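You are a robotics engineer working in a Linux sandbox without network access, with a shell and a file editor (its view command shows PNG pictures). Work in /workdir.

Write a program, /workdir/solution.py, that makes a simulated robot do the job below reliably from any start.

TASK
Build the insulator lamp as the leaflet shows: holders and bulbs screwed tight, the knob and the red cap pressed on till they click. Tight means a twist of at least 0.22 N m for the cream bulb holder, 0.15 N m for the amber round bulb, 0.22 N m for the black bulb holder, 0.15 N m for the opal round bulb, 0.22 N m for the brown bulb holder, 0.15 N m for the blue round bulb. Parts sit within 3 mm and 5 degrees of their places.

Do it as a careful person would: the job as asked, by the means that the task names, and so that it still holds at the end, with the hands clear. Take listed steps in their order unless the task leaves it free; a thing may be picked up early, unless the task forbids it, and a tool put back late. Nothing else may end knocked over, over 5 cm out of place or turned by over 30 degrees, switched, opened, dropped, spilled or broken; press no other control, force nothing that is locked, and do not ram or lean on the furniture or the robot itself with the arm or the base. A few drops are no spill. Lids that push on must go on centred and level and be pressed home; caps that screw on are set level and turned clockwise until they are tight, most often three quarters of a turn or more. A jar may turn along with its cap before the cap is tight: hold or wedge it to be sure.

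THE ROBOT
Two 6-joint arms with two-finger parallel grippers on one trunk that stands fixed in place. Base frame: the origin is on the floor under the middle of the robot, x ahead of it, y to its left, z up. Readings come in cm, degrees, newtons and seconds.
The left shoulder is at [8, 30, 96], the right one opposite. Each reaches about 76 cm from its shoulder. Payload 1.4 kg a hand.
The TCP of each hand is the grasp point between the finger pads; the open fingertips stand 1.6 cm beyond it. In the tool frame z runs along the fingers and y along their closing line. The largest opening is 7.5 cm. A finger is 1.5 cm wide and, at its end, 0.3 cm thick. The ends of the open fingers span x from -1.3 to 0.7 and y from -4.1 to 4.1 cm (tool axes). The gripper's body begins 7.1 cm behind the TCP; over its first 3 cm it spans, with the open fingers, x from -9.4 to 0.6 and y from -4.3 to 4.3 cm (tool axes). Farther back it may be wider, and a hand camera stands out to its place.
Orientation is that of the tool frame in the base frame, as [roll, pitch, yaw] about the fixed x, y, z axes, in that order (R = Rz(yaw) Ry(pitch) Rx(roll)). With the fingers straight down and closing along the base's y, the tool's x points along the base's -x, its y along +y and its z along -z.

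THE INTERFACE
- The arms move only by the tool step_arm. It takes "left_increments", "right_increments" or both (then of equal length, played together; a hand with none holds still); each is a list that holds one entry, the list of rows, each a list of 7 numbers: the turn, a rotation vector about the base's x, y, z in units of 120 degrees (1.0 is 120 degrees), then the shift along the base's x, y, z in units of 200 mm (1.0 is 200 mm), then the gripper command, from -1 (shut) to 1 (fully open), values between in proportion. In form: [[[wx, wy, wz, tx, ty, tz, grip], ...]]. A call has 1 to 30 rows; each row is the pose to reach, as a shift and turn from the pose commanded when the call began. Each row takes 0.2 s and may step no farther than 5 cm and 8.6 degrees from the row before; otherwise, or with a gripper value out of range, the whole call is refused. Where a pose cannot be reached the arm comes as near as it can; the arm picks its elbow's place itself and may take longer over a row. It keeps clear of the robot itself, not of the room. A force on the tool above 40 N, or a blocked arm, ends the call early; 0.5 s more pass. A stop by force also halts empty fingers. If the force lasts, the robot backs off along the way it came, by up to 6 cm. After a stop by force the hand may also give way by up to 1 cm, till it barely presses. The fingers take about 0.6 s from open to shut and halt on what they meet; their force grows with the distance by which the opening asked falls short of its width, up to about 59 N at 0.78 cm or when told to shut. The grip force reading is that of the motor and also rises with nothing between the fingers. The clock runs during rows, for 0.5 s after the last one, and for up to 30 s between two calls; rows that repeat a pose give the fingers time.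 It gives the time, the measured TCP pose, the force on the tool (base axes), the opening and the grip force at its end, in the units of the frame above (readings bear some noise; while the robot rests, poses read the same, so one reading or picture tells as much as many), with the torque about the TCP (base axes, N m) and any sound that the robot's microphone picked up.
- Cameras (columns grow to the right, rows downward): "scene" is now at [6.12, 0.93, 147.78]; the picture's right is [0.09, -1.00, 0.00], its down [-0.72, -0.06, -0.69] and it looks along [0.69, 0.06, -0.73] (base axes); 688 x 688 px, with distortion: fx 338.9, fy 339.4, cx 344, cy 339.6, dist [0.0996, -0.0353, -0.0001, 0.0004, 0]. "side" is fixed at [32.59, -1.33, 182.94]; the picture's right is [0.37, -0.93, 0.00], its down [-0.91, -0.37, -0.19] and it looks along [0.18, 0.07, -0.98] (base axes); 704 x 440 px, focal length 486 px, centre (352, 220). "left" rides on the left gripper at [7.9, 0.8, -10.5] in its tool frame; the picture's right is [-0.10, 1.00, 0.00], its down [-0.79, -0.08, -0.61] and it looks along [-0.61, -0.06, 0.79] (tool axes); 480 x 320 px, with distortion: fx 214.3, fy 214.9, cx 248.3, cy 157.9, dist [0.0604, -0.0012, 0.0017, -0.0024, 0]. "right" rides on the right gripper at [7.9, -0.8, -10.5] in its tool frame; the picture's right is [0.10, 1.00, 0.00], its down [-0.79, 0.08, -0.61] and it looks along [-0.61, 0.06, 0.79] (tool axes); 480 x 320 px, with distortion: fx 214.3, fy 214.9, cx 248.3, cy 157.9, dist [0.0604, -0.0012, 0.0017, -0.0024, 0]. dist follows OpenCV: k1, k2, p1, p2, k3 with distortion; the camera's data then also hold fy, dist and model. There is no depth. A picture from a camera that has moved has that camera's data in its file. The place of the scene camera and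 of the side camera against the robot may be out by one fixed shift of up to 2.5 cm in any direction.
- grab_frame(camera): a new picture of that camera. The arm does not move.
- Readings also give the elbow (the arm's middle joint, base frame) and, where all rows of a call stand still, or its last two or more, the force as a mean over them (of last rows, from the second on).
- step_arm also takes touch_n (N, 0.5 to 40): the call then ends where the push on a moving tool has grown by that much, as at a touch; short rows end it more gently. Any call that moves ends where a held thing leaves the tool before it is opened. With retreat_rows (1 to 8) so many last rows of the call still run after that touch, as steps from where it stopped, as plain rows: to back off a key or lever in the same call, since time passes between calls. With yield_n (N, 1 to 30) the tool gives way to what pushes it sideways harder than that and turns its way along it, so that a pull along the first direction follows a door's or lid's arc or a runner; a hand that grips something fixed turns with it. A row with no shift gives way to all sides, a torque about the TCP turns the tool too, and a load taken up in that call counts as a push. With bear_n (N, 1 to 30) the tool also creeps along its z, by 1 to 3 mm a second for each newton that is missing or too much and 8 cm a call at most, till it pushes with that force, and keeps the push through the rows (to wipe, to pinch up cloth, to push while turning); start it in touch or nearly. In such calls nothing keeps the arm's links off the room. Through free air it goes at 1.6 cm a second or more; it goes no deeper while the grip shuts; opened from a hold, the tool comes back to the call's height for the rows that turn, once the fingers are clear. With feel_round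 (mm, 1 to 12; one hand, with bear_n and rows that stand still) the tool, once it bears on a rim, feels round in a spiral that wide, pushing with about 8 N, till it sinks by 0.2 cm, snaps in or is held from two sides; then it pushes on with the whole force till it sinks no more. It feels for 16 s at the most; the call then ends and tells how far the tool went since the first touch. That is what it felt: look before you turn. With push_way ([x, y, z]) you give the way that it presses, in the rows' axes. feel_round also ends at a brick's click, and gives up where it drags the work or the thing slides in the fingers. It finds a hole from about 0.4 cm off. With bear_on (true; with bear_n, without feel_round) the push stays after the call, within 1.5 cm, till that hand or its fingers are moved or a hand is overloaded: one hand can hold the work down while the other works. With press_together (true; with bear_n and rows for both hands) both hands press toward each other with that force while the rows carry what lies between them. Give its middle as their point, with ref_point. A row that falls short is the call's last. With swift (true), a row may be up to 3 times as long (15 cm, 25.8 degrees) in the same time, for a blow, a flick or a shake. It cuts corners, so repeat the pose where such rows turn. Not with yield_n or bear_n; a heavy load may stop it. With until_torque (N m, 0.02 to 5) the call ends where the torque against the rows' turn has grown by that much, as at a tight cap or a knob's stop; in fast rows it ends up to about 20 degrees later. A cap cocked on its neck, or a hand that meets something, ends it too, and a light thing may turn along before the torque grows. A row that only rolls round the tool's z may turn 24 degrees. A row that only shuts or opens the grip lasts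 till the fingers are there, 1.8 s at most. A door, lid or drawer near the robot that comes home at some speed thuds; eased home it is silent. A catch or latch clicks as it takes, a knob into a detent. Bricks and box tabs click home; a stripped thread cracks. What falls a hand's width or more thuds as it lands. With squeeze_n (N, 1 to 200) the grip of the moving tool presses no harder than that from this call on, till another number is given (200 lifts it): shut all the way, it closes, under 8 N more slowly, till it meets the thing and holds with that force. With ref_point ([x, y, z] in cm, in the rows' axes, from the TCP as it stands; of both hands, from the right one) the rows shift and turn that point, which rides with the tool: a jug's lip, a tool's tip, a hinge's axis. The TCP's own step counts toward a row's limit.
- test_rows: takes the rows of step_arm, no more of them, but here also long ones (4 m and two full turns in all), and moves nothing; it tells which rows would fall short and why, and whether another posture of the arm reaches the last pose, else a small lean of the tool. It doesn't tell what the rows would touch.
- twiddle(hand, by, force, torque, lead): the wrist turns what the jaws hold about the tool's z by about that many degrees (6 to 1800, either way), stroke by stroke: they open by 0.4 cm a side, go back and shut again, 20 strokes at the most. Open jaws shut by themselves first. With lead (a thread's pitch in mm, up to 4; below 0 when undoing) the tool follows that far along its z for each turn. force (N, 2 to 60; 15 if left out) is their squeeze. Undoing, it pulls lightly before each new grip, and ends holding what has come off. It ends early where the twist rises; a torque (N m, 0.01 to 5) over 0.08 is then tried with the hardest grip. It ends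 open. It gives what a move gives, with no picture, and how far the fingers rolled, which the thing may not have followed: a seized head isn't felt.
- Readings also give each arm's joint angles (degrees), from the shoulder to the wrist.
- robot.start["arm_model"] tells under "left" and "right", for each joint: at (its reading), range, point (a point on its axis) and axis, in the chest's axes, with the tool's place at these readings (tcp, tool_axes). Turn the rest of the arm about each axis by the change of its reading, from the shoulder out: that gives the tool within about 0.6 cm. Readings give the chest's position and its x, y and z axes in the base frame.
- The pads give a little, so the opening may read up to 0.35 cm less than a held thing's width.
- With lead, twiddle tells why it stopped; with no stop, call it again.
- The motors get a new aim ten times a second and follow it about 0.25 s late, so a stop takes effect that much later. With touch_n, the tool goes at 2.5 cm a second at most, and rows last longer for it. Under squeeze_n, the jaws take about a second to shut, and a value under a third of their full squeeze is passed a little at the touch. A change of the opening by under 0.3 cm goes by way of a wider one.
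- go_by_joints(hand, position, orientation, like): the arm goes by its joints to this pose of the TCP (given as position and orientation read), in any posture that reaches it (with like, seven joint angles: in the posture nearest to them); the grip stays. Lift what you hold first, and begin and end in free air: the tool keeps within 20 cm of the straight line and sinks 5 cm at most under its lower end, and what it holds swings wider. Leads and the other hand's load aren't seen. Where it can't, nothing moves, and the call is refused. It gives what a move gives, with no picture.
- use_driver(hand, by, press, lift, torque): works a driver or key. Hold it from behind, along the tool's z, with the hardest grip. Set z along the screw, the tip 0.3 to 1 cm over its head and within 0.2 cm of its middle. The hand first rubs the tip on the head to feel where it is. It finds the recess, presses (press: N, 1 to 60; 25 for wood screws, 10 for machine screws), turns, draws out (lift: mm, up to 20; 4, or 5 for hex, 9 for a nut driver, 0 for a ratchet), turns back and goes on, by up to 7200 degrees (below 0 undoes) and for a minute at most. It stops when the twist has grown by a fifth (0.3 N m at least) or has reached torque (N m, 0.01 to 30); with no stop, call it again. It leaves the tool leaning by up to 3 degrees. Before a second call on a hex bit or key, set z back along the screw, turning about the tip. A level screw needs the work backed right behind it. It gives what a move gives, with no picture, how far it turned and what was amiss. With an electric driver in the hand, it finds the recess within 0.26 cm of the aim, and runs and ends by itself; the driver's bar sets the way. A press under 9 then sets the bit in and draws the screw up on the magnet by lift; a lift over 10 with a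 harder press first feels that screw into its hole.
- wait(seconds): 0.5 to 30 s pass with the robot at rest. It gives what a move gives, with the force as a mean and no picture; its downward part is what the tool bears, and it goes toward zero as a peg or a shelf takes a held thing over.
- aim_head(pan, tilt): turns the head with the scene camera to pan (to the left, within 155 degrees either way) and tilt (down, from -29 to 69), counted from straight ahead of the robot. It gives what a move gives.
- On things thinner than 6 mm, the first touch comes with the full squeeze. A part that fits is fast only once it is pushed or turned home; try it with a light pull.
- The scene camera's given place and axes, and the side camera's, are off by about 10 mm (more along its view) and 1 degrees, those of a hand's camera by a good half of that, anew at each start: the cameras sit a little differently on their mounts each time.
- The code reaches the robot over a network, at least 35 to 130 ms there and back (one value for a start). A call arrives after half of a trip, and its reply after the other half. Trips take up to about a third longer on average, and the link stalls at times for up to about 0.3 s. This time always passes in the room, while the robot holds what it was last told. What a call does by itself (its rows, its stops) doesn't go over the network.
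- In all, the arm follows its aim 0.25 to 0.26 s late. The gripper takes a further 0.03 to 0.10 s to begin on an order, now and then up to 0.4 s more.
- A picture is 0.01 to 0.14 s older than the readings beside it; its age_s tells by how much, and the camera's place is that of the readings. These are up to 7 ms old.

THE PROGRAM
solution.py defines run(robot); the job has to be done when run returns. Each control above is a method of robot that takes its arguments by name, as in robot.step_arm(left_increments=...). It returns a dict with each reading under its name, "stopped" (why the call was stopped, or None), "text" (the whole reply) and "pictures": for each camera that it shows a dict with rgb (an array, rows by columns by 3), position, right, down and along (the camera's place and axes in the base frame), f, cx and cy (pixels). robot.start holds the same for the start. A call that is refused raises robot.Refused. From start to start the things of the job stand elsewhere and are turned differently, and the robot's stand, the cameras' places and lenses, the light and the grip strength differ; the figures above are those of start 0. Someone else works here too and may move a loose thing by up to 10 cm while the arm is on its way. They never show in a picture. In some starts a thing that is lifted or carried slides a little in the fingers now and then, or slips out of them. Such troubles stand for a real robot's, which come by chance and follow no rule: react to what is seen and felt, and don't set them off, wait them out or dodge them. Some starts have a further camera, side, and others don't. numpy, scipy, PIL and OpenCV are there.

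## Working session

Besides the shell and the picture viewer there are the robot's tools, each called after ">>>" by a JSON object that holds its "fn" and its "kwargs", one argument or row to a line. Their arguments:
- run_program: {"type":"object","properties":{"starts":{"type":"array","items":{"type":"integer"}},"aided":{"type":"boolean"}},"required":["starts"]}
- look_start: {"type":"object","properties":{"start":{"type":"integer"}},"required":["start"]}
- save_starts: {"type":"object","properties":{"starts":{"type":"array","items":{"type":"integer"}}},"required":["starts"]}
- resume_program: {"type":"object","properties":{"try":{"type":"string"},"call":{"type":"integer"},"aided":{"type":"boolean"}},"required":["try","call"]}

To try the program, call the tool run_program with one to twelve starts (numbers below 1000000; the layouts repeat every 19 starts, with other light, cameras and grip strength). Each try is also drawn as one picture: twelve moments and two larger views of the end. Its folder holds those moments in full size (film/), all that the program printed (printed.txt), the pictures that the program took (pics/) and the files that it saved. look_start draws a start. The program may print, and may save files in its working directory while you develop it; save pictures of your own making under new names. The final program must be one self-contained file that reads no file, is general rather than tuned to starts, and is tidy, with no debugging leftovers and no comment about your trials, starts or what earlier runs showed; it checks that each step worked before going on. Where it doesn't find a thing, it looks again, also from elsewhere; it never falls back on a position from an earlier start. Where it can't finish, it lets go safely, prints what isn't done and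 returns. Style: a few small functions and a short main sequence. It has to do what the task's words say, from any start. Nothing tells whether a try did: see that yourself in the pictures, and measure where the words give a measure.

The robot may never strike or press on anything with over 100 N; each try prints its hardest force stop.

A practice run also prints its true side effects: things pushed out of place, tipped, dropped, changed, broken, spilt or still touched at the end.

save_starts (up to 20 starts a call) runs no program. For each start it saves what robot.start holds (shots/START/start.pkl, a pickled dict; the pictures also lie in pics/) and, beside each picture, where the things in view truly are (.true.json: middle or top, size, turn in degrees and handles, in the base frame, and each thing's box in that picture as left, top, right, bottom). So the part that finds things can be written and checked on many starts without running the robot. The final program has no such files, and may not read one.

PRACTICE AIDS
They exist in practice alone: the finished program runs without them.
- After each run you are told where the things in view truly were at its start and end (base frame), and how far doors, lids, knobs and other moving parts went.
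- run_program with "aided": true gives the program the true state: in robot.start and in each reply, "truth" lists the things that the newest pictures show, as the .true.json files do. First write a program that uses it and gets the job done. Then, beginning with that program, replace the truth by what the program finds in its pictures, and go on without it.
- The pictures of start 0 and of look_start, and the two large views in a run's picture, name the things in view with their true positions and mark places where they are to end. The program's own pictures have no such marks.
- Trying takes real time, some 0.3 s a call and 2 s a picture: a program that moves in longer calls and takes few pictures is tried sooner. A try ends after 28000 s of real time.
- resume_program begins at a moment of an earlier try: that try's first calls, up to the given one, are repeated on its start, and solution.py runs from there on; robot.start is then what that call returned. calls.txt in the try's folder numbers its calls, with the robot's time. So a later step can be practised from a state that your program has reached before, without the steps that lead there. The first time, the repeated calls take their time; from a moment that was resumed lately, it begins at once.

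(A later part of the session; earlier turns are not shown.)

```bash
cd /workdir; sed -n 95,157p src_020/c_find.py; cat src/m_main.py
```

```text
def placements(view, thing, image, pattern):
    """Likely poses of the base or the rack: where a pattern of x and y matches an image, and where edges lie near there."""
    grid, yaws = cv2.resize(CELLS, None, fx=2, fy=2), np.arange(0, 180, 4)
    plan, (x, y), scores, poses = view.sample(image, grid + 3 * Z), np.mgrid[-40:41, -40:41] / 2, [], []
    for yaw in yaws * DEG:
        values = pattern(np.cos(yaw) * x + np.sin(yaw) * y, np.cos(yaw) * y - np.sin(yaw) * x)
        kernel = np.nan_to_num(values - np.nanmean(values))
        scores.append(cv2.filter2D(plan, -1, np.float32(kernel / abs(kernel).sum()), borderType=cv2.BORDER_REPLICATE))
    scores = np.array(scores)
    for _ in range(3):
        k, i, j = np.unravel_index(scores.argmax(), scores.shape)
        scores[:, norm(grid - grid[i, j], axis=2) < 10] = -1
        found = sorted([slid(view, thing, pose(grid[i, j], Z * yaw)) for yaw in yaws], key=lambda each: -each[0])
        poses += [pose(grid[i, j] + X * shift, Z * yaws[k]) for shift in (0, 1.5)] + [T for _, T in found[:3]]
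    return [T @ pose(turn=Z * turn) for T in poses for turn in (0, 180)]


def slid(view, thing, T):
    """How well the outline of a box near T can lie on the edges of a picture, and at what pose."""
    seen_from, top, reach = inv(view.camera.pose()) @ T, 2 * thing.shape.centre[2] * Z, 30
    middles, spans = (each[::3] for each in thing.shape.pieces)
    shown = view.within(apply(seen_from, middles), 0)
    if shown.mean() < 0.5:
        return 0, T
    score = view.overlap(*view.trace(seen_from, middles[shown], spans[shown]), reach)
    point = view.points_at(view.project(apply(seen_from, top[None])) + peak(score), TABLE + top[2])[0]
    return score.max(), pose(point - top - T[:3, 3]) @ T


def best_fit(view, thing, poses, cov):
    """The quality and pose of the best fit of a thing near one of these poses."""
    fits = [view.fit(thing, T, cov) for T in poses]
    return max([(fit.quality, view.camera.pose() @ fit.seen_from) for fit in fits if fit] + [(0, None)], key=lambda each: each[0])


def find_base(view, base):
    def pattern(x, y):
        outside = np.maximum(abs(x) - 6.3, abs(y) - 15.5)
        return np.where(outside < 2, outside < 0, np.nan)

    return placements(view, base, np.clip(view.tint[..., 0], -0.02, 0.08), pattern)


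def find_rack(view, rack):
    def pattern(x, y):
        to_hole = np.hypot(x, np.minimum(abs(y), abs(abs(y) - 7)))
        return np.where((abs(x) < 2.6) & (abs(y) < 10), to_hole < 1.3, np.nan)

    return placements(view, rack, np.clip(-view.tint[..., 2], 0.2, 0.9), pattern)


def locate(view, thing, find, other):
    """Searches the head's picture for the base or the rack, unless it shows well where it is thought to be."""
    tracked = view.fits[thing].quality if thing in view.fits else 0
    if tracked < 0.65:
        poses = [T for T in find(view, thing) if other.shape.distance(apply(inv(other.pose()) @ T, Z)) > 2
                 and (not thing.seen or T[:2, 0] @ thing.pose()[:2, 0] > 0)]
        quality, T = best_fit(view, thing, poses, spread(0.7, 0.7, 0.3 if thing.seen else 1.5, 0, 0, 3))
        log('  find', thing.name, '%.2f %.2f' % (tracked, quality), T is not None and T[:3, 3], thing.foot()) #D
        if quality > max(0.5, tracked + 0.06):
            T[:3, 3] = view.points_at(view.project(apply(inv(view.camera.pose()), T[None, :3, 3])), TABLE)[0]
            view.enter(thing, T)



# ---------------------------------------------------------------- the job

ATTEMPTS = 8


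def loose_parts(cell, name):
    """The parts of this name that are not yet home; they are looked for, from ever more sides, if none is known."""
    for look in [cell.glance] + [lambda arm=arm: look_round(arm) for arm in cell.arms] + [None]:
        parts = [part for part in cell.parts if part.name == name and not part.step]
        if any(part.seen for part in parts) and cell.base.seen:
            return [part for part in parts if part.seen]
        if not look:
            raise Trouble(f"the {name if cell.base.seen else 'base'} is nowhere to be seen")
        for part in parts:
            part.lost = True
        look()


def move_aside(cell, part, most):
    """Stands a part in a handier place, if picking it up costs less than most."""
    _, hold, rest = plan_fetch(cell, LAST_STEP[part.name], part, by_way_of_table=True)
    log('  aside?', part.name, hold.cost, most) #D
    if rest is None or hold.cost >= most:
        return False
    pick(hold, part)
    set_down(hold.arm, rest)
    return True


def fetch_from_behind(cell, part, shift):
    """Slides the base out of the way of a part, stands that part in a handier place and slides the base back."""
    cell.shifts, cell.site = cell.shifts + 1, cell.base.pose()
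    if persist(cell, shift_base, pose(shift) @ cell.site):
        persist(cell, move_aside, part, 12)
    persist(cell, shift_base, cell.site)


def clear_the_way(cell, step):
    """Where a part will be hard to get at, moves that part now, or else a neighbour, or else the base."""
    loose = [part for part in cell.parts if part.seen and not part.parent]
    for part in loose:
        at_risk = part.name == step.name or SLAB.distance(apply(inv(cell.base.pose()), part.foot())) < 17
        later = cost_later(cell, part) if at_risk else 0
        if later > 6: log('  endangered', part.name, part.foot(), later) #D
        if later < 6 or move_aside(cell, part, min(later - 2, 10)):
            continue
        neighbours = [other for other in loose if 0 < norm(other.foot() - part.foot()) < 20]
        if any(cost_later(cell, part, other) < later - 3 and move_aside(cell, other, 6) for other in neighbours):
            continue
        if later > 9 and cell.shifts < 3:
            shift, then = plan_shift(cell, part)
            log('  shift?', shift, then) #D
            if then < min(later - 3, 6 + STEPS.index(step)):
                fetch_from_behind(cell, part, shift)


def mount(cell, step):
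    """Gets the part of a step onto its peg, by way of the table where one grip cannot do it."""
    for _ in range(6):
        plans = [(*plan_fetch(cell, step, part), part) for part in loose_parts(cell, step.name)]
        cost, hold, rest, part = min(plans, key=lambda plan: plan[0])
        if cost == np.inf:
            cell.drop(part)
            raise Trouble(f"no hand can fetch the {step.name}")
        pick(hold, part)
        if rest is not None or not fit_on(hold.arm, step):
            set_down(hold.arm, rest)
        if part.step:
            return part
    raise Trouble(f"the {step.name} does not go on")


def clear_hands(cell):
    """Puts down or lets go of what the hand at work has, and parks it."""
    arm = cell.busy
    if arm:
        arm.relax()
        if not arm.held:
            arm.jaws(max(arm.opening, arm.reading("width") + 1))
        arm.follow(raised(arm.pose(), np.clip(TABLE + 20 - arm.pose()[2, 3], 0, 12)))
        if arm.held:
            set_down(arm)
        park(arm)


def do_step(cell, step):
    """Does one step of the leaflet, or what is left of it."""
    if not all(part.seen for part in cell.parts):
        cell.glance()
    part = next((part for part in cell.parts if part.step == step), None)
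    if not part:
        clear_the_way(cell, step)
        part = mount(cell, step)
    if part.kind in SCREWED:
        tighten(cell, part)


def persist(cell, action, *arguments):
    """Tries an action until it works, taking stock after each trouble; tells whether it did work."""
    for attempt in range(ATTEMPTS):
        try:
            if attempt:
                clear_hands(cell)
                cell.glance()
            action(cell, *arguments)
            return True
        except Exception as trouble:
            print(f"Trouble: {trouble}")
            log('TROUBLE', trouble, '' if isinstance(trouble, Trouble) else traceback.format_exc()) #D
    return False


def run(robot):
    cell, to_do = Cell(robot), list(STEPS)
    if persist(cell, survey):
        while to_do and persist(cell, do_step, to_do[0]):
            to_do.pop(0)
    persist(cell, clear_hands)
    print("Not done: " + ", ".join(f"{step.name} ({step.peg})" for step in to_do) if to_do else "The lamp is built.")
```

```bash
cd /workdir; cat src/h_hand.py
```

```text
# ---------------------------------------------------------------- picking up and setting down

def pad_height(part):
    return Z * apply(inv(part.origin), PAD)[2]


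def slack(part, slide, pivot):
    """The covariance of a held part that may have slid and pivoted between the pads."""
    pads = adjoint(pose(pad_height(part)))
    return pads @ spread(slide / 1.6, slide / 3, slide, pivot / 3, pivot, 0) @ pads.T


def upright(arm, foot):
    """The pose of the tool that stands the held part upright at foot."""
    T = arm.held.pose()
    return pose(foot, unit(np.cross(T[:3, 2], Z)) * np.arccos(min(T[2, 2], 1)) / DEG) @ pose(-T[:3, 3]) @ arm.pose()


def see_held(arm):
    """Looks, and finds out how the held part now sits in the fingers; gives the view and whether the part shows."""
    part, view = arm.held, arm.look()
    o = part.origin #D
    part.loosen(slack(part, 0.015, 0.3))
    fit, pads = view.track(part), pad_height(part)
    quality = better = fit.quality if fit else 0
    if fit and fit.share > 0.2 and quality < 0.63:
        pivots = [0] if quality > 0.45 else [0, -14, 14, -28, 28, -45, 45, -65, 65]
        better, T = best_fit(view, part, [part.pose() @ turned(pose(), pads, Y * a) for a in pivots], slack(part, 0.4, 6))
        move = inv(part.pose()) @ T if better > 0.45 else None
        if better > 0.45 and better > quality + 0.08 + norm(apply(move, pads)[:2]) ** 2 / 4 + min(norm(move[:2, 2]) / 4, 0.12):
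            part.attach(arm.wrist, inv(arm.pose()) @ T, slack(part, 0.2, 4))
            view.track(part)
            log('  SLID') #D
    dev_held(arm, view, o, quality, better) #D
    return view, max(quality, better) > 0.35


def confirm(view, part, complaint):
    """Complains if a picture lacks a part; one that has plainly left the base has to be looked for again."""
    if lacks(view, part):
        if part.parent and view.fits[part].quality < 0.25 and shows_base(view, part.parent):
            part.lose()
        raise Trouble(f"the {part.name} {complaint}")


def close_on(arm, part, grip):
    """Comes to a grip on a part that is close by, and shuts the fingers on it."""
    within = [0.2, 0.2, 0.3] if part.kind in SCREWED else 0.17
    arm.settle(part.pose() @ grip, within)
    view = arm.look()
    if lacks(view, part): dev_look(arm, view, part) #D
    confirm(view, part, "is not between the fingers")
    miss = arm.settle(part.pose() @ grip, within, tries=3)
    log('  at', (part.pose() @ grip - arm.pose())[:3, 3], part in view.fits and '%.2f' % view.fits[part].quality, 'e%.0f' % arm.wrist.joints[2], state(arm)) #D
    if miss > 3:
        raise Trouble(f"the hand does not get to the {part.name}")
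    if abs(arm.jaws(0) - 2 * part.shape.radius + 0.1) > 0.4:
        raise Trouble(f"the fingers did not shut on the {part.name}")


def come_down(arm, goal):
    arm.follow(raised(goal, HOVER - 1), raised(goal, 3), step=1.5)
    arm.follow(raised(goal, 2.5), raised(goal, 1), step=1)
    arm.follow(goal, step=0.7)


def reach_for(hold, part):
    """Comes down over a part, after making sure that it and its neighbours are still where they were."""
    arm, cell = hold.arm, hold.arm.cell
    arm.opening = opening_for(part)
    travel(arm, raised(part.pose() @ hold.grip, HOVER))
    (part.parent or part).loosen(sliding((part.parent or part).pose(), 0.3, 1 if part.stands() else 6))
    view = arm.look()
    if not part.parent and part in view.fits and view.fits[part].quality < 0.55:
        quality, T = best_fit(view, part, [part.pose()], sliding(part.pose(), 1, 10))
        if quality > max(view.fits[part].quality + 0.12, 0.45):
            log('  refit %.2f %.2f' % (view.fits[part].quality, quality), (T - part.pose())[:3, 3]) #D
            view.enter(part, T)
            view.fits[part] = view.track(part)
    dev_look(arm, view, part) #D
    if part.parent:
        confirm(view, part, "is not on its peg")
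    gone = [other for other in cell.parts if not other.parent and norm(other.foot() - part.foot()) < 10 and lacks(view, other)]
    for other in gone:
        cell.drop(other)
        view.things.remove(other)
    if gone or not shows(view, part):
        cell.search(view)
        raise Trouble(f"the {(gone + [part])[0].name} is not where it was")
    part.sure, goal = True, part.pose() @ hold.grip
    if Room(cell, part).arm_gaps(arm, raised(goal, 0.5), arm.wrist.joints_for(goal), hand_balls(arm.opening)).min() < 0.1:
        raise Trouble(f"there is too little room round the {part.name}")
    come_down(arm, goal)


def pick(hold, part):
    arm = hold.arm
    log('PICK', part.name, arm.side, part.foot(), 'cost %.2f' % hold.cost, tilt_yaw(part.pose() @ hold.grip)) #D
    arm.shunned.append(part.pose() @ hold.grip)
    reach_for(hold, part)
    close_on(arm, part, hold.grip)
    arm.shunned.pop()
    seen = inv(arm.pose()) @ part.pose()
    axis = unit(seen[:3, 2] * [1, 0, 1])
    origin = pose(seen[:3, 3] * [1, 0, 1], Y * np.arctan2(axis[0], axis[2]) / DEG)
    part.attach(arm.wrist, origin, spread(*[0] * 6), keep=(1, 0, 1, 0, 1, 0))
    part.loosen(slack(part, 0.08, 2))
    arm.held = part
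    arm.follow(raised(arm.pose(), HOVER))
    dev_lifted(arm) #D
    if not see_held(arm)[1]:
        raise Trouble(f"the {part.name} does not show in the fingers")


def let_go(arm, parent, origin, noise):
    """Opens the fingers; the part is then taken to be at origin on its parent."""
    part = arm.held
    arm.relax()
    arm.held = None
    part.attach(parent, origin, noise, keep=(parent is None,) * 2 + (0,) * 4)
    arm.jaws(opening_for(part, 0.5))


def withdraw(arm, part):
    """Lifts the open hand off a part, and checks that the part stays."""
    arm.follow(raised(arm.pose(), HOVER))
    view = arm.look()
    dev_look(arm, view, part) #D
    confirm(view, part, "did not stay where it was put")


def place_for(arm, wanted):
    """Where and with what pose of the tool to put the held part down: as wanted if that can be, leaning if it must."""
    part, cell = arm.held, arm.cell
    room, leans = Room(cell, part), [0] if part.kind == "bulb" else [0, 7, -7, 15, -15, 20, -20]
    for rests in ([] if wanted is None else [wanted], upright_rests(cell, part), lying_rests(cell, part)):
        options = [(best_hold(room, arm, opening_for(part), rest, resting(part.kind, lean) @ inv(part.origin)), abs(lean), rest)
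                   for rest in rests for lean in (leans if rest[2, 2] > 0.9 else [0])]
        if any(hold.cost < np.inf for hold, _, _ in options):
            hold, lean, rest = min(options, key=lambda each: each[0].cost + each[1] / 5)
            log('SET DOWN', part.name, rest[:3, 3], rest[:3, 2], 'cost %.2f' % hold.cost, lean, rest is wanted, tilt_yaw(rest @ hold.grip)) #D
            return rest, rest @ hold.grip
    raise Trouble(f"there is no place to put the {part.name}")


def set_down(arm, wanted=None):
    """Puts the held part down to rest."""
    part, (rest, tool) = arm.held, place_for(arm, wanted)
    place = tool @ part.origin
    travel(arm, raised(tool, HOVER))
    for height in (3.5, 0.5):
        see_held(arm)
        arm.follow(raised(place, height) @ inv(part.origin), step=1.2)
    for _ in range(3):
        above = part.foot()[2] - place[2, 3]
        if above > 0.05:
            arm.strain[:] = 0
            arm.follow(raised(arm.pose(), -min(above + 0.1, 0.6)), step=0.3)
    log('  down', part.foot(), part.pose()[:3, 2], arm.strain, state(arm)) #D
    arm.strain[:] = 0
    rest = pose((part.foot() - place[:3, 3]) * [1, 1, 0]) @ rest
    let_go(arm, None, rest, sliding(rest, 0.2, 3))
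    withdraw(arm, part)


def see_base(view, base):
    if not shows_base(view, base):
        raise Trouble("the base is not where it was")


def drag(arm, goal):
    """Pulls what the hand grips over the table until the tool is at goal; the harder that goes, the more weight it bears."""
    start, share, pull, lift = arm.pose(), 0, np.zeros(3), 4
    arm.strain[:] = 0
    for _ in range(30):
        target = between(start, goal, share)
        lead = eased(arm.wrist.joints_for(target) + arm.give(pull + lift * Z, target[:3, 3])) - arm.wrist.joints
        arm.send([chain(arm.side, arm.wrist.joints + np.clip(lead, -MOST_LEAD, MOST_LEAD))[-1]], firm=True)
        lag = (target - arm.pose())[:3, 3]
        log('   drag %.2f' % share, pull[:2], '%.0f' % lift, lead[3:5], (arm.pose() - start)[:3, 3], rotvec(arm.pose() @ inv(start)), state(arm)) #D
        if share == 1 and norm(lag[:2]) < 0.4 or norm(pull) > 20:
            break
        pull[:2] += 2.5 * lag[:2]
        lift = min(lift + 3, 7 + norm(pull), 16) if lag[2] > -0.7 else lift - 1
        share = min(share + 0.7 / norm((goal - start)[:3, 3]) * (norm(lag[:2]) < 0.8), 1)
    arm.relax()


def shift_base(cell, goal):
    """Takes the base by its long rod and slides it to a pose nearby."""
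    base, rod, room, opening = cell.base, pose(PEGS["long rod"].at), Room(cell), 4.5
    options = []
    for arm in cell.arms:
        for grip, extra in grips("rod", range(0, 60, 5), usual=0):
            hold = best_hold(room, arm, opening, base.pose() @ rod, grip)
            options.append((hold.cost + extra + (arm.wrist.joints_for(goal @ rod @ hold.grip)[2] < 30) * 2, hold))
    cost, arm, grip = min(options, key=lambda each: each[0])[1]
    log('SHIFT', (goal - base.pose())[:3, 3], rotvec(base.pose()), arm.side, 'cost %.2f' % cost, tilt_yaw(base.pose() @ rod @ grip), grip[2, 3], base.foot()) #D
    if cost == np.inf:
        raise Trouble("no hand can take the base")
    arm.opening = opening
    travel(arm, raised(base.pose() @ rod @ grip, HOVER + 3))
    base.loosen(sliding(base.pose(), 0.3, 1))
    see_base(arm.look(), base)
    come_down(arm, base.pose() @ rod @ grip)
    arm.look()
    arm.settle(base.pose() @ rod @ grip, 0.2)
    if abs(arm.jaws(0) - 2 * PEGS["long rod"].radius) > 0.5:
        raise Trouble("the fingers did not shut on the long rod")
    start = arm.pose()
    base.loosen(sliding(base.pose(), 0.7, 4))
    drag(arm, goal @ inv(base.pose()) @ start)
    base.origin = pose((arm.pose() - start)[:3, 3] * [1, 1, 0]) @ base.origin
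    arm.jaws(opening)
    arm.follow(raised(arm.pose(), HOVER + 3))
    cell.glance()
    log('   base now', base.foot(), rotvec(base.pose()), tr(cell, base)) #D
    if norm(goal[:3, 3] - base.foot()) > 1.3:
        raise Trouble("the base did not get to its place")


# ---------------------------------------------------------------- fitting parts

# How far above its seat a part stops until it is pressed or screwed.
CATCH = {"holder": 0.45, "bulb": 0.9, "cap": 0.3, "knob": 0.4}
TWIST = 0.45
# Where a peg is felt for, away from the shoulder and across; a part that misses it skids away from the shoulder.
PROBES = [(-0.15, 0), (-0.35, 0), (-0.2, 0.22), (-0.2, -0.22), (0.15, 0), (-0.6, 0),
          (-0.4, 0.4), (-0.4, -0.4), (0, 0.42), (0, -0.42), (-0.9, 0.12), (-0.9, -0.15), (0.4, 0.12), (0.4, -0.12)]


def height_on(cell, step, part):
    return part.foot()[2] - seat_of(cell, step)[2, 3]


def line_up(arm, step):
    """Brings the held part upright just over its peg, by sight."""
    cell = arm.cell
    cell.base.loosen(sliding(cell.base.pose(), 0.1, 0.3))
    for height in (1.1, 0.4):
        view, shown = see_held(arm)
        see_base(view, cell.base)
        if not shown:
            raise Trouble(f"the {arm.held.name} does not show in the fingers")
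        over = seat_of(cell, step)[:3, 3] + Z * (entry_of(step) + height)
        arm.follow(upright(arm, over), step=0.8)
    for _ in range(3):
        if norm((arm.held.foot() - over)[:2]) > 0.1:
            arm.follow(upright(arm, over))
    log('  lined up', arm.held.foot() - over, state(arm)) #D
    arm.strain[:] = 0


def wiggle(arm, foot, radius, by_way_of=()):
    """Sends the held part to foot; with a radius it goes round a circle there, pushing so lightly that friction holds the wrist."""
    circle = [foot + radius * spoke for spoke in Round.SPOKES[::6]] if radius else []
    joints = arm.wrist.joints_for(np.array([upright(arm, point) for point in [*by_way_of, *circle, foot]]))
    joints[len(by_way_of):] += arm.give(-1.5 * Z, foot) * [1, 1, 1, 0.25, 1, 1] * bool(radius)
    arm.send([chain(arm.side, each)[-1] for each in joints], firm=True)


def slide_down(arm, step, spot, outward):
    """Lowers the held part from spot, wiggling it ever wider where it catches; tells whether it went down its peg."""
    part, entry, catch = arm.held, entry_of(step), CATCH.get(arm.held.kind, 0)
    wiggle(arm, spot + Z * (entry - 0.55), 0.2, [np.r_[part.foot()[:2], spot[2] + entry + 0.7]] + [spot + Z * (entry + h) for h in (0.7, 0.35, 0)])
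    height, radius = entry, 0.2
    while radius < 0.9:
        before, height = height, height_on(arm.cell, step, part)
        log('    sink', part.foot() - seat_of(arm.cell, step)[:3, 3], 'out %.2f r %.1f' % ((part.foot() - spot) @ outward, radius), arm.reading('force'), part.pose()[:2, 2] / DEG) #D
        if height < catch + 0.3:
            return norm((part.foot() - seat_of(arm.cell, step)[:3, 3])[:2]) < 0.85
        if height < entry - 0.5:
            spot = np.r_[part.foot()[:2], spot[2]]
        elif (part.foot() - spot) @ outward > 0.3 + 0.2 * (height < entry - 0.25):
            return False
        radius = 0 if height < before - 0.3 else radius + 0.15
        wiggle(arm, spot + Z * max(height - (0.7 if height > entry - 1.2 else 2.5), catch - 0.1), radius)
    return False


def sink(arm, step):
    """Feels for the peg round where it is seen and lowers the held part on it; tells whether it is down."""
    seat = seat_of(arm.cell, step)[:3, 3]
    outward = unit((seat - shoulder(arm.side)) * [1, 1, 0])
    for out, across in PROBES:
        log('   probe', out, across) #D
        if slide_down(arm, step, seat + out * outward + across * np.cross(Z, outward), outward):
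            see_held(arm)
            return arm.cell.clicked or arm.held.pose()[2, 2] > 0.97 and height_on(arm.cell, step, arm.held) < CATCH.get(arm.held.kind, 0) + 0.8
        if height_on(arm.cell, step, arm.held) < entry_of(step) - 1:
            break
    return False


def holds_fast(arm):
    """Whether the held part resists a light pull, or in doubt a firmer one."""
    arm.relax()
    before = arm.pose()[2, 3]
    for most in (0.25, 1.2):
        arm.follow(raised(arm.pose(), 1.1), step=0.6)
        log('  pull', arm.pose()[2, 3] - before, state(arm)) #D
        if arm.pose()[2, 3] < before + most:
            return True
    return False


def press_home(arm, step):
    """Presses ever harder, straight down the peg, until the part clicks."""
    part, spot = arm.held, arm.held.foot()
    for _ in range(9):
        over = np.r_[spot[:2], part.foot()[2]]
        if arm.cell.clicked or norm(part.foot() - over) > 0.5 or norm(arm.reading("force")) > 27:
            break
        arm.run([arm.wrist.joints_for(between(arm.pose(), upright(arm, over), 0.7)) + arm.give(-2.5 * Z, part.foot())], 0.4)
        log('    press', part.foot() - seat_of(arm.cell, step)[:3, 3], part.pose()[:2, 2] / DEG, arm.strain, state(arm)) #D
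    arm.relax(keep=0.15)
    log('    relaxed', state(arm)) #D
    return arm.cell.clicked


def swing(arm, part, angle, sinking=0.0, **options):
    """Swings the hand about a part's upright axis; tells how far it went and whether a twist stopped it."""
    start, shares = arm.pose(), np.linspace(0, 1, int(abs(angle) / 4) + 2)[1:]
    tools = np.array([raised(turned(start, part.foot(), Z * angle * share), -sinking * share) for share in shares])
    stopped = arm.run(arm.wrist.joints_for(tools), **options)
    return rotvec(arm.pose() @ inv(start))[2], stopped


def start_thread(arm, step):
    arm.follow(raised(arm.pose(), -0.5))
    swing(arm, arm.held, -40, step=1)
    log('  started', arm.held.foot() - seat_of(arm.cell, step)[:3, 3], state(arm)) #D
    return holds_fast(arm)


def on_peg(step, left):
    """The pose on the base of a part that is left so far above its seat, and its covariance."""
    return pose(PEGS[step.peg].at + Z * (step.seat + left)), spread(0.05, 0.05, 0.1, 0.3, 0.3, 0)


def landed_on(arm, step, part):
    """Looks whether a part that has slipped out of the fingers has come down on its peg."""
    arm.relax()
    arm.jaws(opening_for(part, 0.5))
    arm.follow(raised(arm.pose(), max(TABLE + BASE_TOP + step.seat + entry_of(step) + 5 - arm.pose()[2, 3], 2)))
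    part.attach(arm.cell.base, *on_peg(step, CATCH.get(part.kind, 0)))
    part.seen = True
    view = arm.look()
    dev_look(arm, view, part) #D
    if not shows(view, part):
        part.lose()
    elif part.kind not in PRESSED or arm.cell.clicked:
        part.step = step


def fit_on(arm, step):
    """Puts the held part on its peg. Gives up, with the part in the hand, if this grip cannot do it."""
    cell, part = arm.cell, arm.held
    fasten = start_thread if part.kind in SCREWED else press_home if part.kind in PRESSED else None
    for _ in range(2):
        hold = seat_hold(Room(cell, part), arm, part, step, inv(part.origin))
        log('FIT', step, 'cost %.2f' % hold.cost, tilt_yaw(seat_of(cell, step) @ hold.grip)) #D
        if hold.cost == np.inf:
            break
        travel(arm, raised(seat_of(cell, step) @ hold.grip, entry_of(step) + 2.5))
        cell.clicked = False
        try:
            line_up(arm, step)
            if sink(arm, step) and (not fasten or fasten(arm, step)):
                let_go(arm, cell.base, *on_peg(step, CATCH[part.kind] if part.kind in SCREWED else 0))
                part.step = step if cell.clicked or part.kind not in PRESSED else None
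                withdraw(arm, part)
                return True
        except Trouble:
            if not part.seen:
                landed_on(arm, step, part)
            raise
        arm.relax()
        arm.follow(raised(arm.pose(), max(entry_of(step) + 2 - height_on(cell, step, part), 0)), step=1)
        see_held(arm)
    return False


def tighten(cell, part):
    """Screws a part down, stroke by stroke, until two strokes in a row end at the twist."""
    hold, sweep = plan_stroke(cell, part)
    if not hold:
        raise Trouble(f"no hand can turn the {part.name}")
    log('TIGHTEN', part.name, hold.arm.side, 'cost %.2f' % hold.cost, sweep, tilt_yaw(part.pose() @ hold.grip)) #D
    arm, lead, total, stopped = hold.arm, CATCH[part.kind] / SCREWED[part.kind], 0, False
    reach_for(hold, part)
    while total < 1.7 * SCREWED[part.kind]:
        close_on(arm, part, hold.grip)
        arm.strain[:] = 0
        sinking = np.clip(height_on(cell, part.step, part), 0, lead * sweep)
        (angle, stopped), stopped_before = swing(arm, part, -sweep, sinking, until_torque=TWIST), stopped
        log('  stroke %.0f total %.0f height %.2f' % (angle, total - angle, height_on(cell, part.step, part)), stopped, arm.strain, state(arm)) #D
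        part.correct(np.r_[Z * sinking * angle / sweep, 0, 0, 0])
        part.loosen(spread(0, 0, 0.03, 0, 0, 0))
        cell.base.loosen(sliding(cell.base.pose(), 0.03, 0.2))
        arm.relax()
        arm.jaws(opening_for(part, 0.5))
        total -= angle
        if stopped and stopped_before and angle > -35:
            return withdraw(arm, part)
        swing(arm, part, rotvec(part.pose() @ hold.grip @ inv(arm.pose()))[2])
    raise Trouble(f"the {part.name} does not get tight")
```

```bash
cd /workdir; cat dev/ed.py; cat dev/u23.py | head -40; cat mk.sh; cat dev/x30.py dev/r0.py; cat src/z_dev.py
```

```text
import re
def sub(path,a,b):
    path='/workdir/src/'+path.removesuffix('.py')+'.py'; s=open(path).read(); assert s.count(a)==1,(path,s.count(a),a); open(path,'w').write(s.replace(a,b))
def func(path,name,new):
    "replace a top-level function or a method"
    path='/workdir/src/'+path.removesuffix('.py')+'.py'; s=open(path).read(); m=re.search(r'^( *)def '+name+r'\(.*?\n(?=\n*(?:\1def |\1@|[^\s]|\Z))',s,re.S|re.M); assert m,name
    ind=m[1]; lines=s[m.start():].split('\n'); k=1
    while k<len(lines) and (not lines[k].strip() or lines[k].startswith(ind+' ')): k+=1
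    while not lines[k-1].strip(): k-=1
    open(path,'w').write(s[:m.start()]+new.strip('\n')+'\n'+'\n'.join(lines[k:]))
import pickle,sys,numpy as np
exec(open('/workdir/src/a_geom.py').read())
np.set_printoptions(precision=2,suppress=True,linewidth=200)
def load(d):
    f=open(d+'/trace.pkl','rb'); out=[]
    while True:
        try: out.append(pickle.load(f))
        except EOFError: return out
def rp(r,s): return pose(r[s+'_position'],Rotation.from_euler('xyz',np.array(r[s+'_orientation'])*DEG).as_rotvec()/DEG)
for d in sys.argv[1:]:
    tr=load(d); st=pickle.load(open(d+'/start.pkl','rb')); s='left'; cmd=rp(st,s); D=[]
    for n,k,kw,r,_ in tr:
        if k=='step_arm' and s+'_increments' in kw:
            row=np.array(kw[s+'_increments'][0][-1]); 
            cmd=pose(row[3:6]*20)@turned(cmd,cmd[:3,3],row[:3]*120)
            if r['stopped']: cmd=rp(r,s); continue
            T=rp(r,s); q=joints_for(s,T); qc=joints_for(s,cmd); fr=chain(s,q)
            F=np.array(r[s+'_force']); M=np.array(r[s+'_wrist_torque'])
            tau=np.array([(np.cross(T[:3,3]-Fr[:3,3],F)/100+M)@Fr[:3,:3]@ax for Fr,(_,ax) in zip(fr,LINKS)])
            if r[s+'_width']<2: D.append((n,*(qc-q),*-tau,*q))
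    D=np.array(D); print(d,len(D),'q',D[5,13:])
    for j in range(6):
        A=np.c_[D[:,1+j]*DEG,np.ones(len(D))]; c=np.linalg.lstsq(A,D[:,7+j],rcond=None)[0]
        print(' J',j+1,'K %.1f off %.2f'%tuple(c),'res %.2f'%np.std(A@c-D[:,7+j]),'range',np.ptp(D[:,1+j]).round(1),np.ptp(D[:,7+j]).round(2))
    print(D[:12,:13])
#!/bin/bash
cd /workdir; cat src/[a-y]_*.py src/z_dev.py "$@" > solution.py; python -m py_compile solution.py
WANT={8:(-2.83,2.83),10:(1.04,-3.86),12:(-1.81,6.76),13:(-4.95,4.95)}
def run(robot):
    pickle.dump({k:v for k,v in robot.start.items()},open('start.pkl','wb')); robot=Spy(robot)
    cell=Cell(robot); persist(cell,survey); checkpoint(cell,0)
    try:
        b=cell.base.foot(); key=min({8:(58,15),10:(40.9,18),12:(53.4,4.8),13:(58,5)}.items(),key=lambda kv:norm(b[:2]-kv[1]))[0]
        loose = Room(cell, cell.base); origin=cell.base.pose()
        rim = balls(apply(origin, SLAB.pieces[0] * [1, 1, 0]), 0); wanted = np.minimum(loose.gaps(rim) - 0.2, 1.5)
        ok=[shift for shift in np.vstack([length * Round.SPOKES[10:39:2] for length in (4, 7)]) if all((loose.gaps(rim + [*shift * share, 0]) > wanted).all() for share in (0.3, 0.6, 1))]
        s1=min(ok,key=lambda s:norm(s[:2]-WANT[key])); s2=max(ok,key=lambda s:norm(s-s1)+norm(s))
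        for s in (s1,s2)[:2]:
            persist(cell,shift_base,pose(s)@origin); persist(cell,shift_base,origin)
    except Exception: log(traceback.format_exc())
def run(robot):
    dev_run(robot,range(17))


# ---- DEV harness
import pickle, time, os, glob, traceback
np.set_printoptions(precision=2,suppress=True,linewidth=200)
_LOG=open('dbg.txt','w'); _TRACE=open('trace.pkl','wb')
def log(*a):
    _LOG.write(' '.join(map(str,a))+'\n'); _LOG.flush()
class Spy:
    def __init__(s,robot): s.r=robot; s.start=robot.start; s.Refused=robot.Refused; s.n=0; s.truth=robot.start.get('truth'); s.pics=0
    def __getattr__(s,k):
        f=getattr(s.r,k)
        def g(**kw):
            r=f(**kw); s.n+=1
            pickle.dump((s.n,k,kw,{a:b for a,b in r.items() if a not in('pictures','text','truth','arm_model')},k=='grab_frame' and camera_pose(r['pictures'][kw['camera']])),_TRACE); _TRACE.flush()
            if k=='grab_frame':
                s.truth=r.get('truth'); s.pic=r['pictures'][kw['camera']]; s.pics+=1
            else:
                ex=[l for l in r['text'].split('\n') if l.strip() and not l.startswith(('stops so far','clock','left_','right_','chest','head','left joints','right joints')) and 'torque grew' not in l]
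                if ex: log(f'   #{s.n} >',' / '.join(ex)[:300])
            return r
        return g
def state(arm):
    return f"#{arm.cell.robot.n} t{arm.cell.reply['clock']:.0f} F{arm.reading('force')} T{arm.reading('wrist_torque')} w{arm.reading('width')} g{arm.reading('gripper_force')}"
def short(n): return n.replace(' bulb holder',' holder').replace(' round','').replace('oak lamp ','')
def truth_of(cell,name,near):
    c=[t for t in cell.robot.truth or [] if short(t['name'])==name]
    return min(c,key=lambda t:norm(np.array(t['centre'])-near)) if c else None
def tr(cell,part):
    t=truth_of(cell,part.name,part.foot()); b=truth_of(cell,'base',part.foot())
    if not t: return ''
    e=apply(part.pose(),part.shape.centre)-t['centre']
    return f"err{e} tilt {t['tilt']} z {t['foot_top_z'][0]}"+(f" base err{cell.base.foot()[:2]-b['centre'][:2]}" if b else '')
def tilt_yaw(T): v=T[:3,1]; yaw=np.degrees(np.arctan2(-v[0],v[1])); return 'tilt %.0f yaw %.0f'%(np.degrees(np.arctan2(T[:2,2]@[np.cos(yaw*DEG),np.sin(yaw*DEG)],-T[2,2])),yaw)
def snap(view,name,s=2):
    im=cv2.resize(np.clip(view.rgb,0,255).astype(np.uint8),None,fx=s,fy=s,interpolation=cv2.INTER_CUBIC)
    for t in view.things:
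        m,sp,sh=view.outline(t,t.pose())
        for u,v in (view.project(apply(inv(view.camera.pose())@t.pose(),m))+.5)*s-.5: cv2.circle(im,(int(round(u)),int(round(v))),0,(255,0,255),-1)
    cv2.imwrite(name+'.jpg',im[:,:,::-1])
def qs(view): return ' '.join('%s%.0f'%(t.name[0]+t.kind[0],f.quality*100) for t,f in view.fits.items() if t.parent or t.name=='base')+' n%d'%len(view.fits)
def dev_held(arm,view,o,q,better):
    part=arm.held; d=inv(o)@part.origin; cell=arm.cell; snap(view,f'v{cell.robot.n}')
    log(f'  held #{cell.robot.n} q %.2f/%.2f'%(q,better),'moved',d[:3,3],rotvec(d)[:2],'axis',part.pose()[:2,2]/DEG,tr(cell,part),qs(view))
def dev_look(arm,view,part):
    cell=arm.cell; snap(view,f'v{cell.robot.n}'); f=view.fits.get(part)
    log(f'  look #{cell.robot.n}',f and 'q %.2f m %.2f s %.2f'%(f.quality,merit(view,part,f),f.share),part.origin[:3,3],tr(cell,part),qs(view))
DROP={}; STEP=[0]
def dev_lifted(arm):
    if DROP.pop(STEP[0],None) is not None:
        log('DEV DROP',arm.held.name); o=arm.opening; arm.opening=7.5; arm.cell.call('step_arm',**{arm.side+'_increments':[[[0,0,0,0,0,0,1.0]]]}); arm.cell.call('wait',seconds=1); arm.jaws(0)
CLASSES=('Cell','Arm','Thing','Frame','Camera','Wrist','Belief','Round','Block','Bench','Step')
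def checkpoint(cell,name):
    robot=cell.robot; cell.robot=None; rep=cell.reply; cell.reply={k:v for k,v in rep.items() if k!='pictures'}
    class P(pickle.Pickler):
        def persistent_id(s,o):
            return o.__name__ if isinstance(o,type) and globals().get(o.__name__) is o and o.__name__ in CLASSES else None
    with open(f'ck_{name}_{robot.n}.pkl','wb') as f: P(f).dump((robot.n,cell))
    cell.robot=robot; cell.reply=rep; log('CHECKPOINT',name,'call',robot.n,'clock',rep['clock'])
def restore(robot,path):
    class U(pickle.Unpickler):
        def persistent_load(s,n): return globals()[n]
    robot.n,cell=U(open(path,'rb')).load(); cell.robot=robot; log('restored',cell.reply['clock'],robot.start.get('clock')); return cell
def dev_run(robot,steps,ck=None):
    pickle.dump({k:v for k,v in robot.start.items()},open('start.pkl','wb')); robot=Spy(robot); t0=time.time()
    try:
        if ck: cell=restore(robot,ck)
        else: cell=Cell(robot); persist(cell,survey); log(cell.arms[0].wrist.errors[:6],cell.arms[1].wrist.errors[:6])
        for k in steps:
            STEP[0]=k; log('======',k,STEPS[k],'real %.0f'%(time.time()-t0)); checkpoint(cell,k)
            if not persist(cell,do_step,STEPS[k]): print('FAILED',k); log('FAILED',k); break
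        checkpoint(cell,'end'); persist(cell,clear_hands); snap(cell.glance(),'end'); log('END',cell.reply['clock'],'real %.0f'%(time.time()-t0))
    except Exception: log(traceback.format_exc()); print('CRASH')
```

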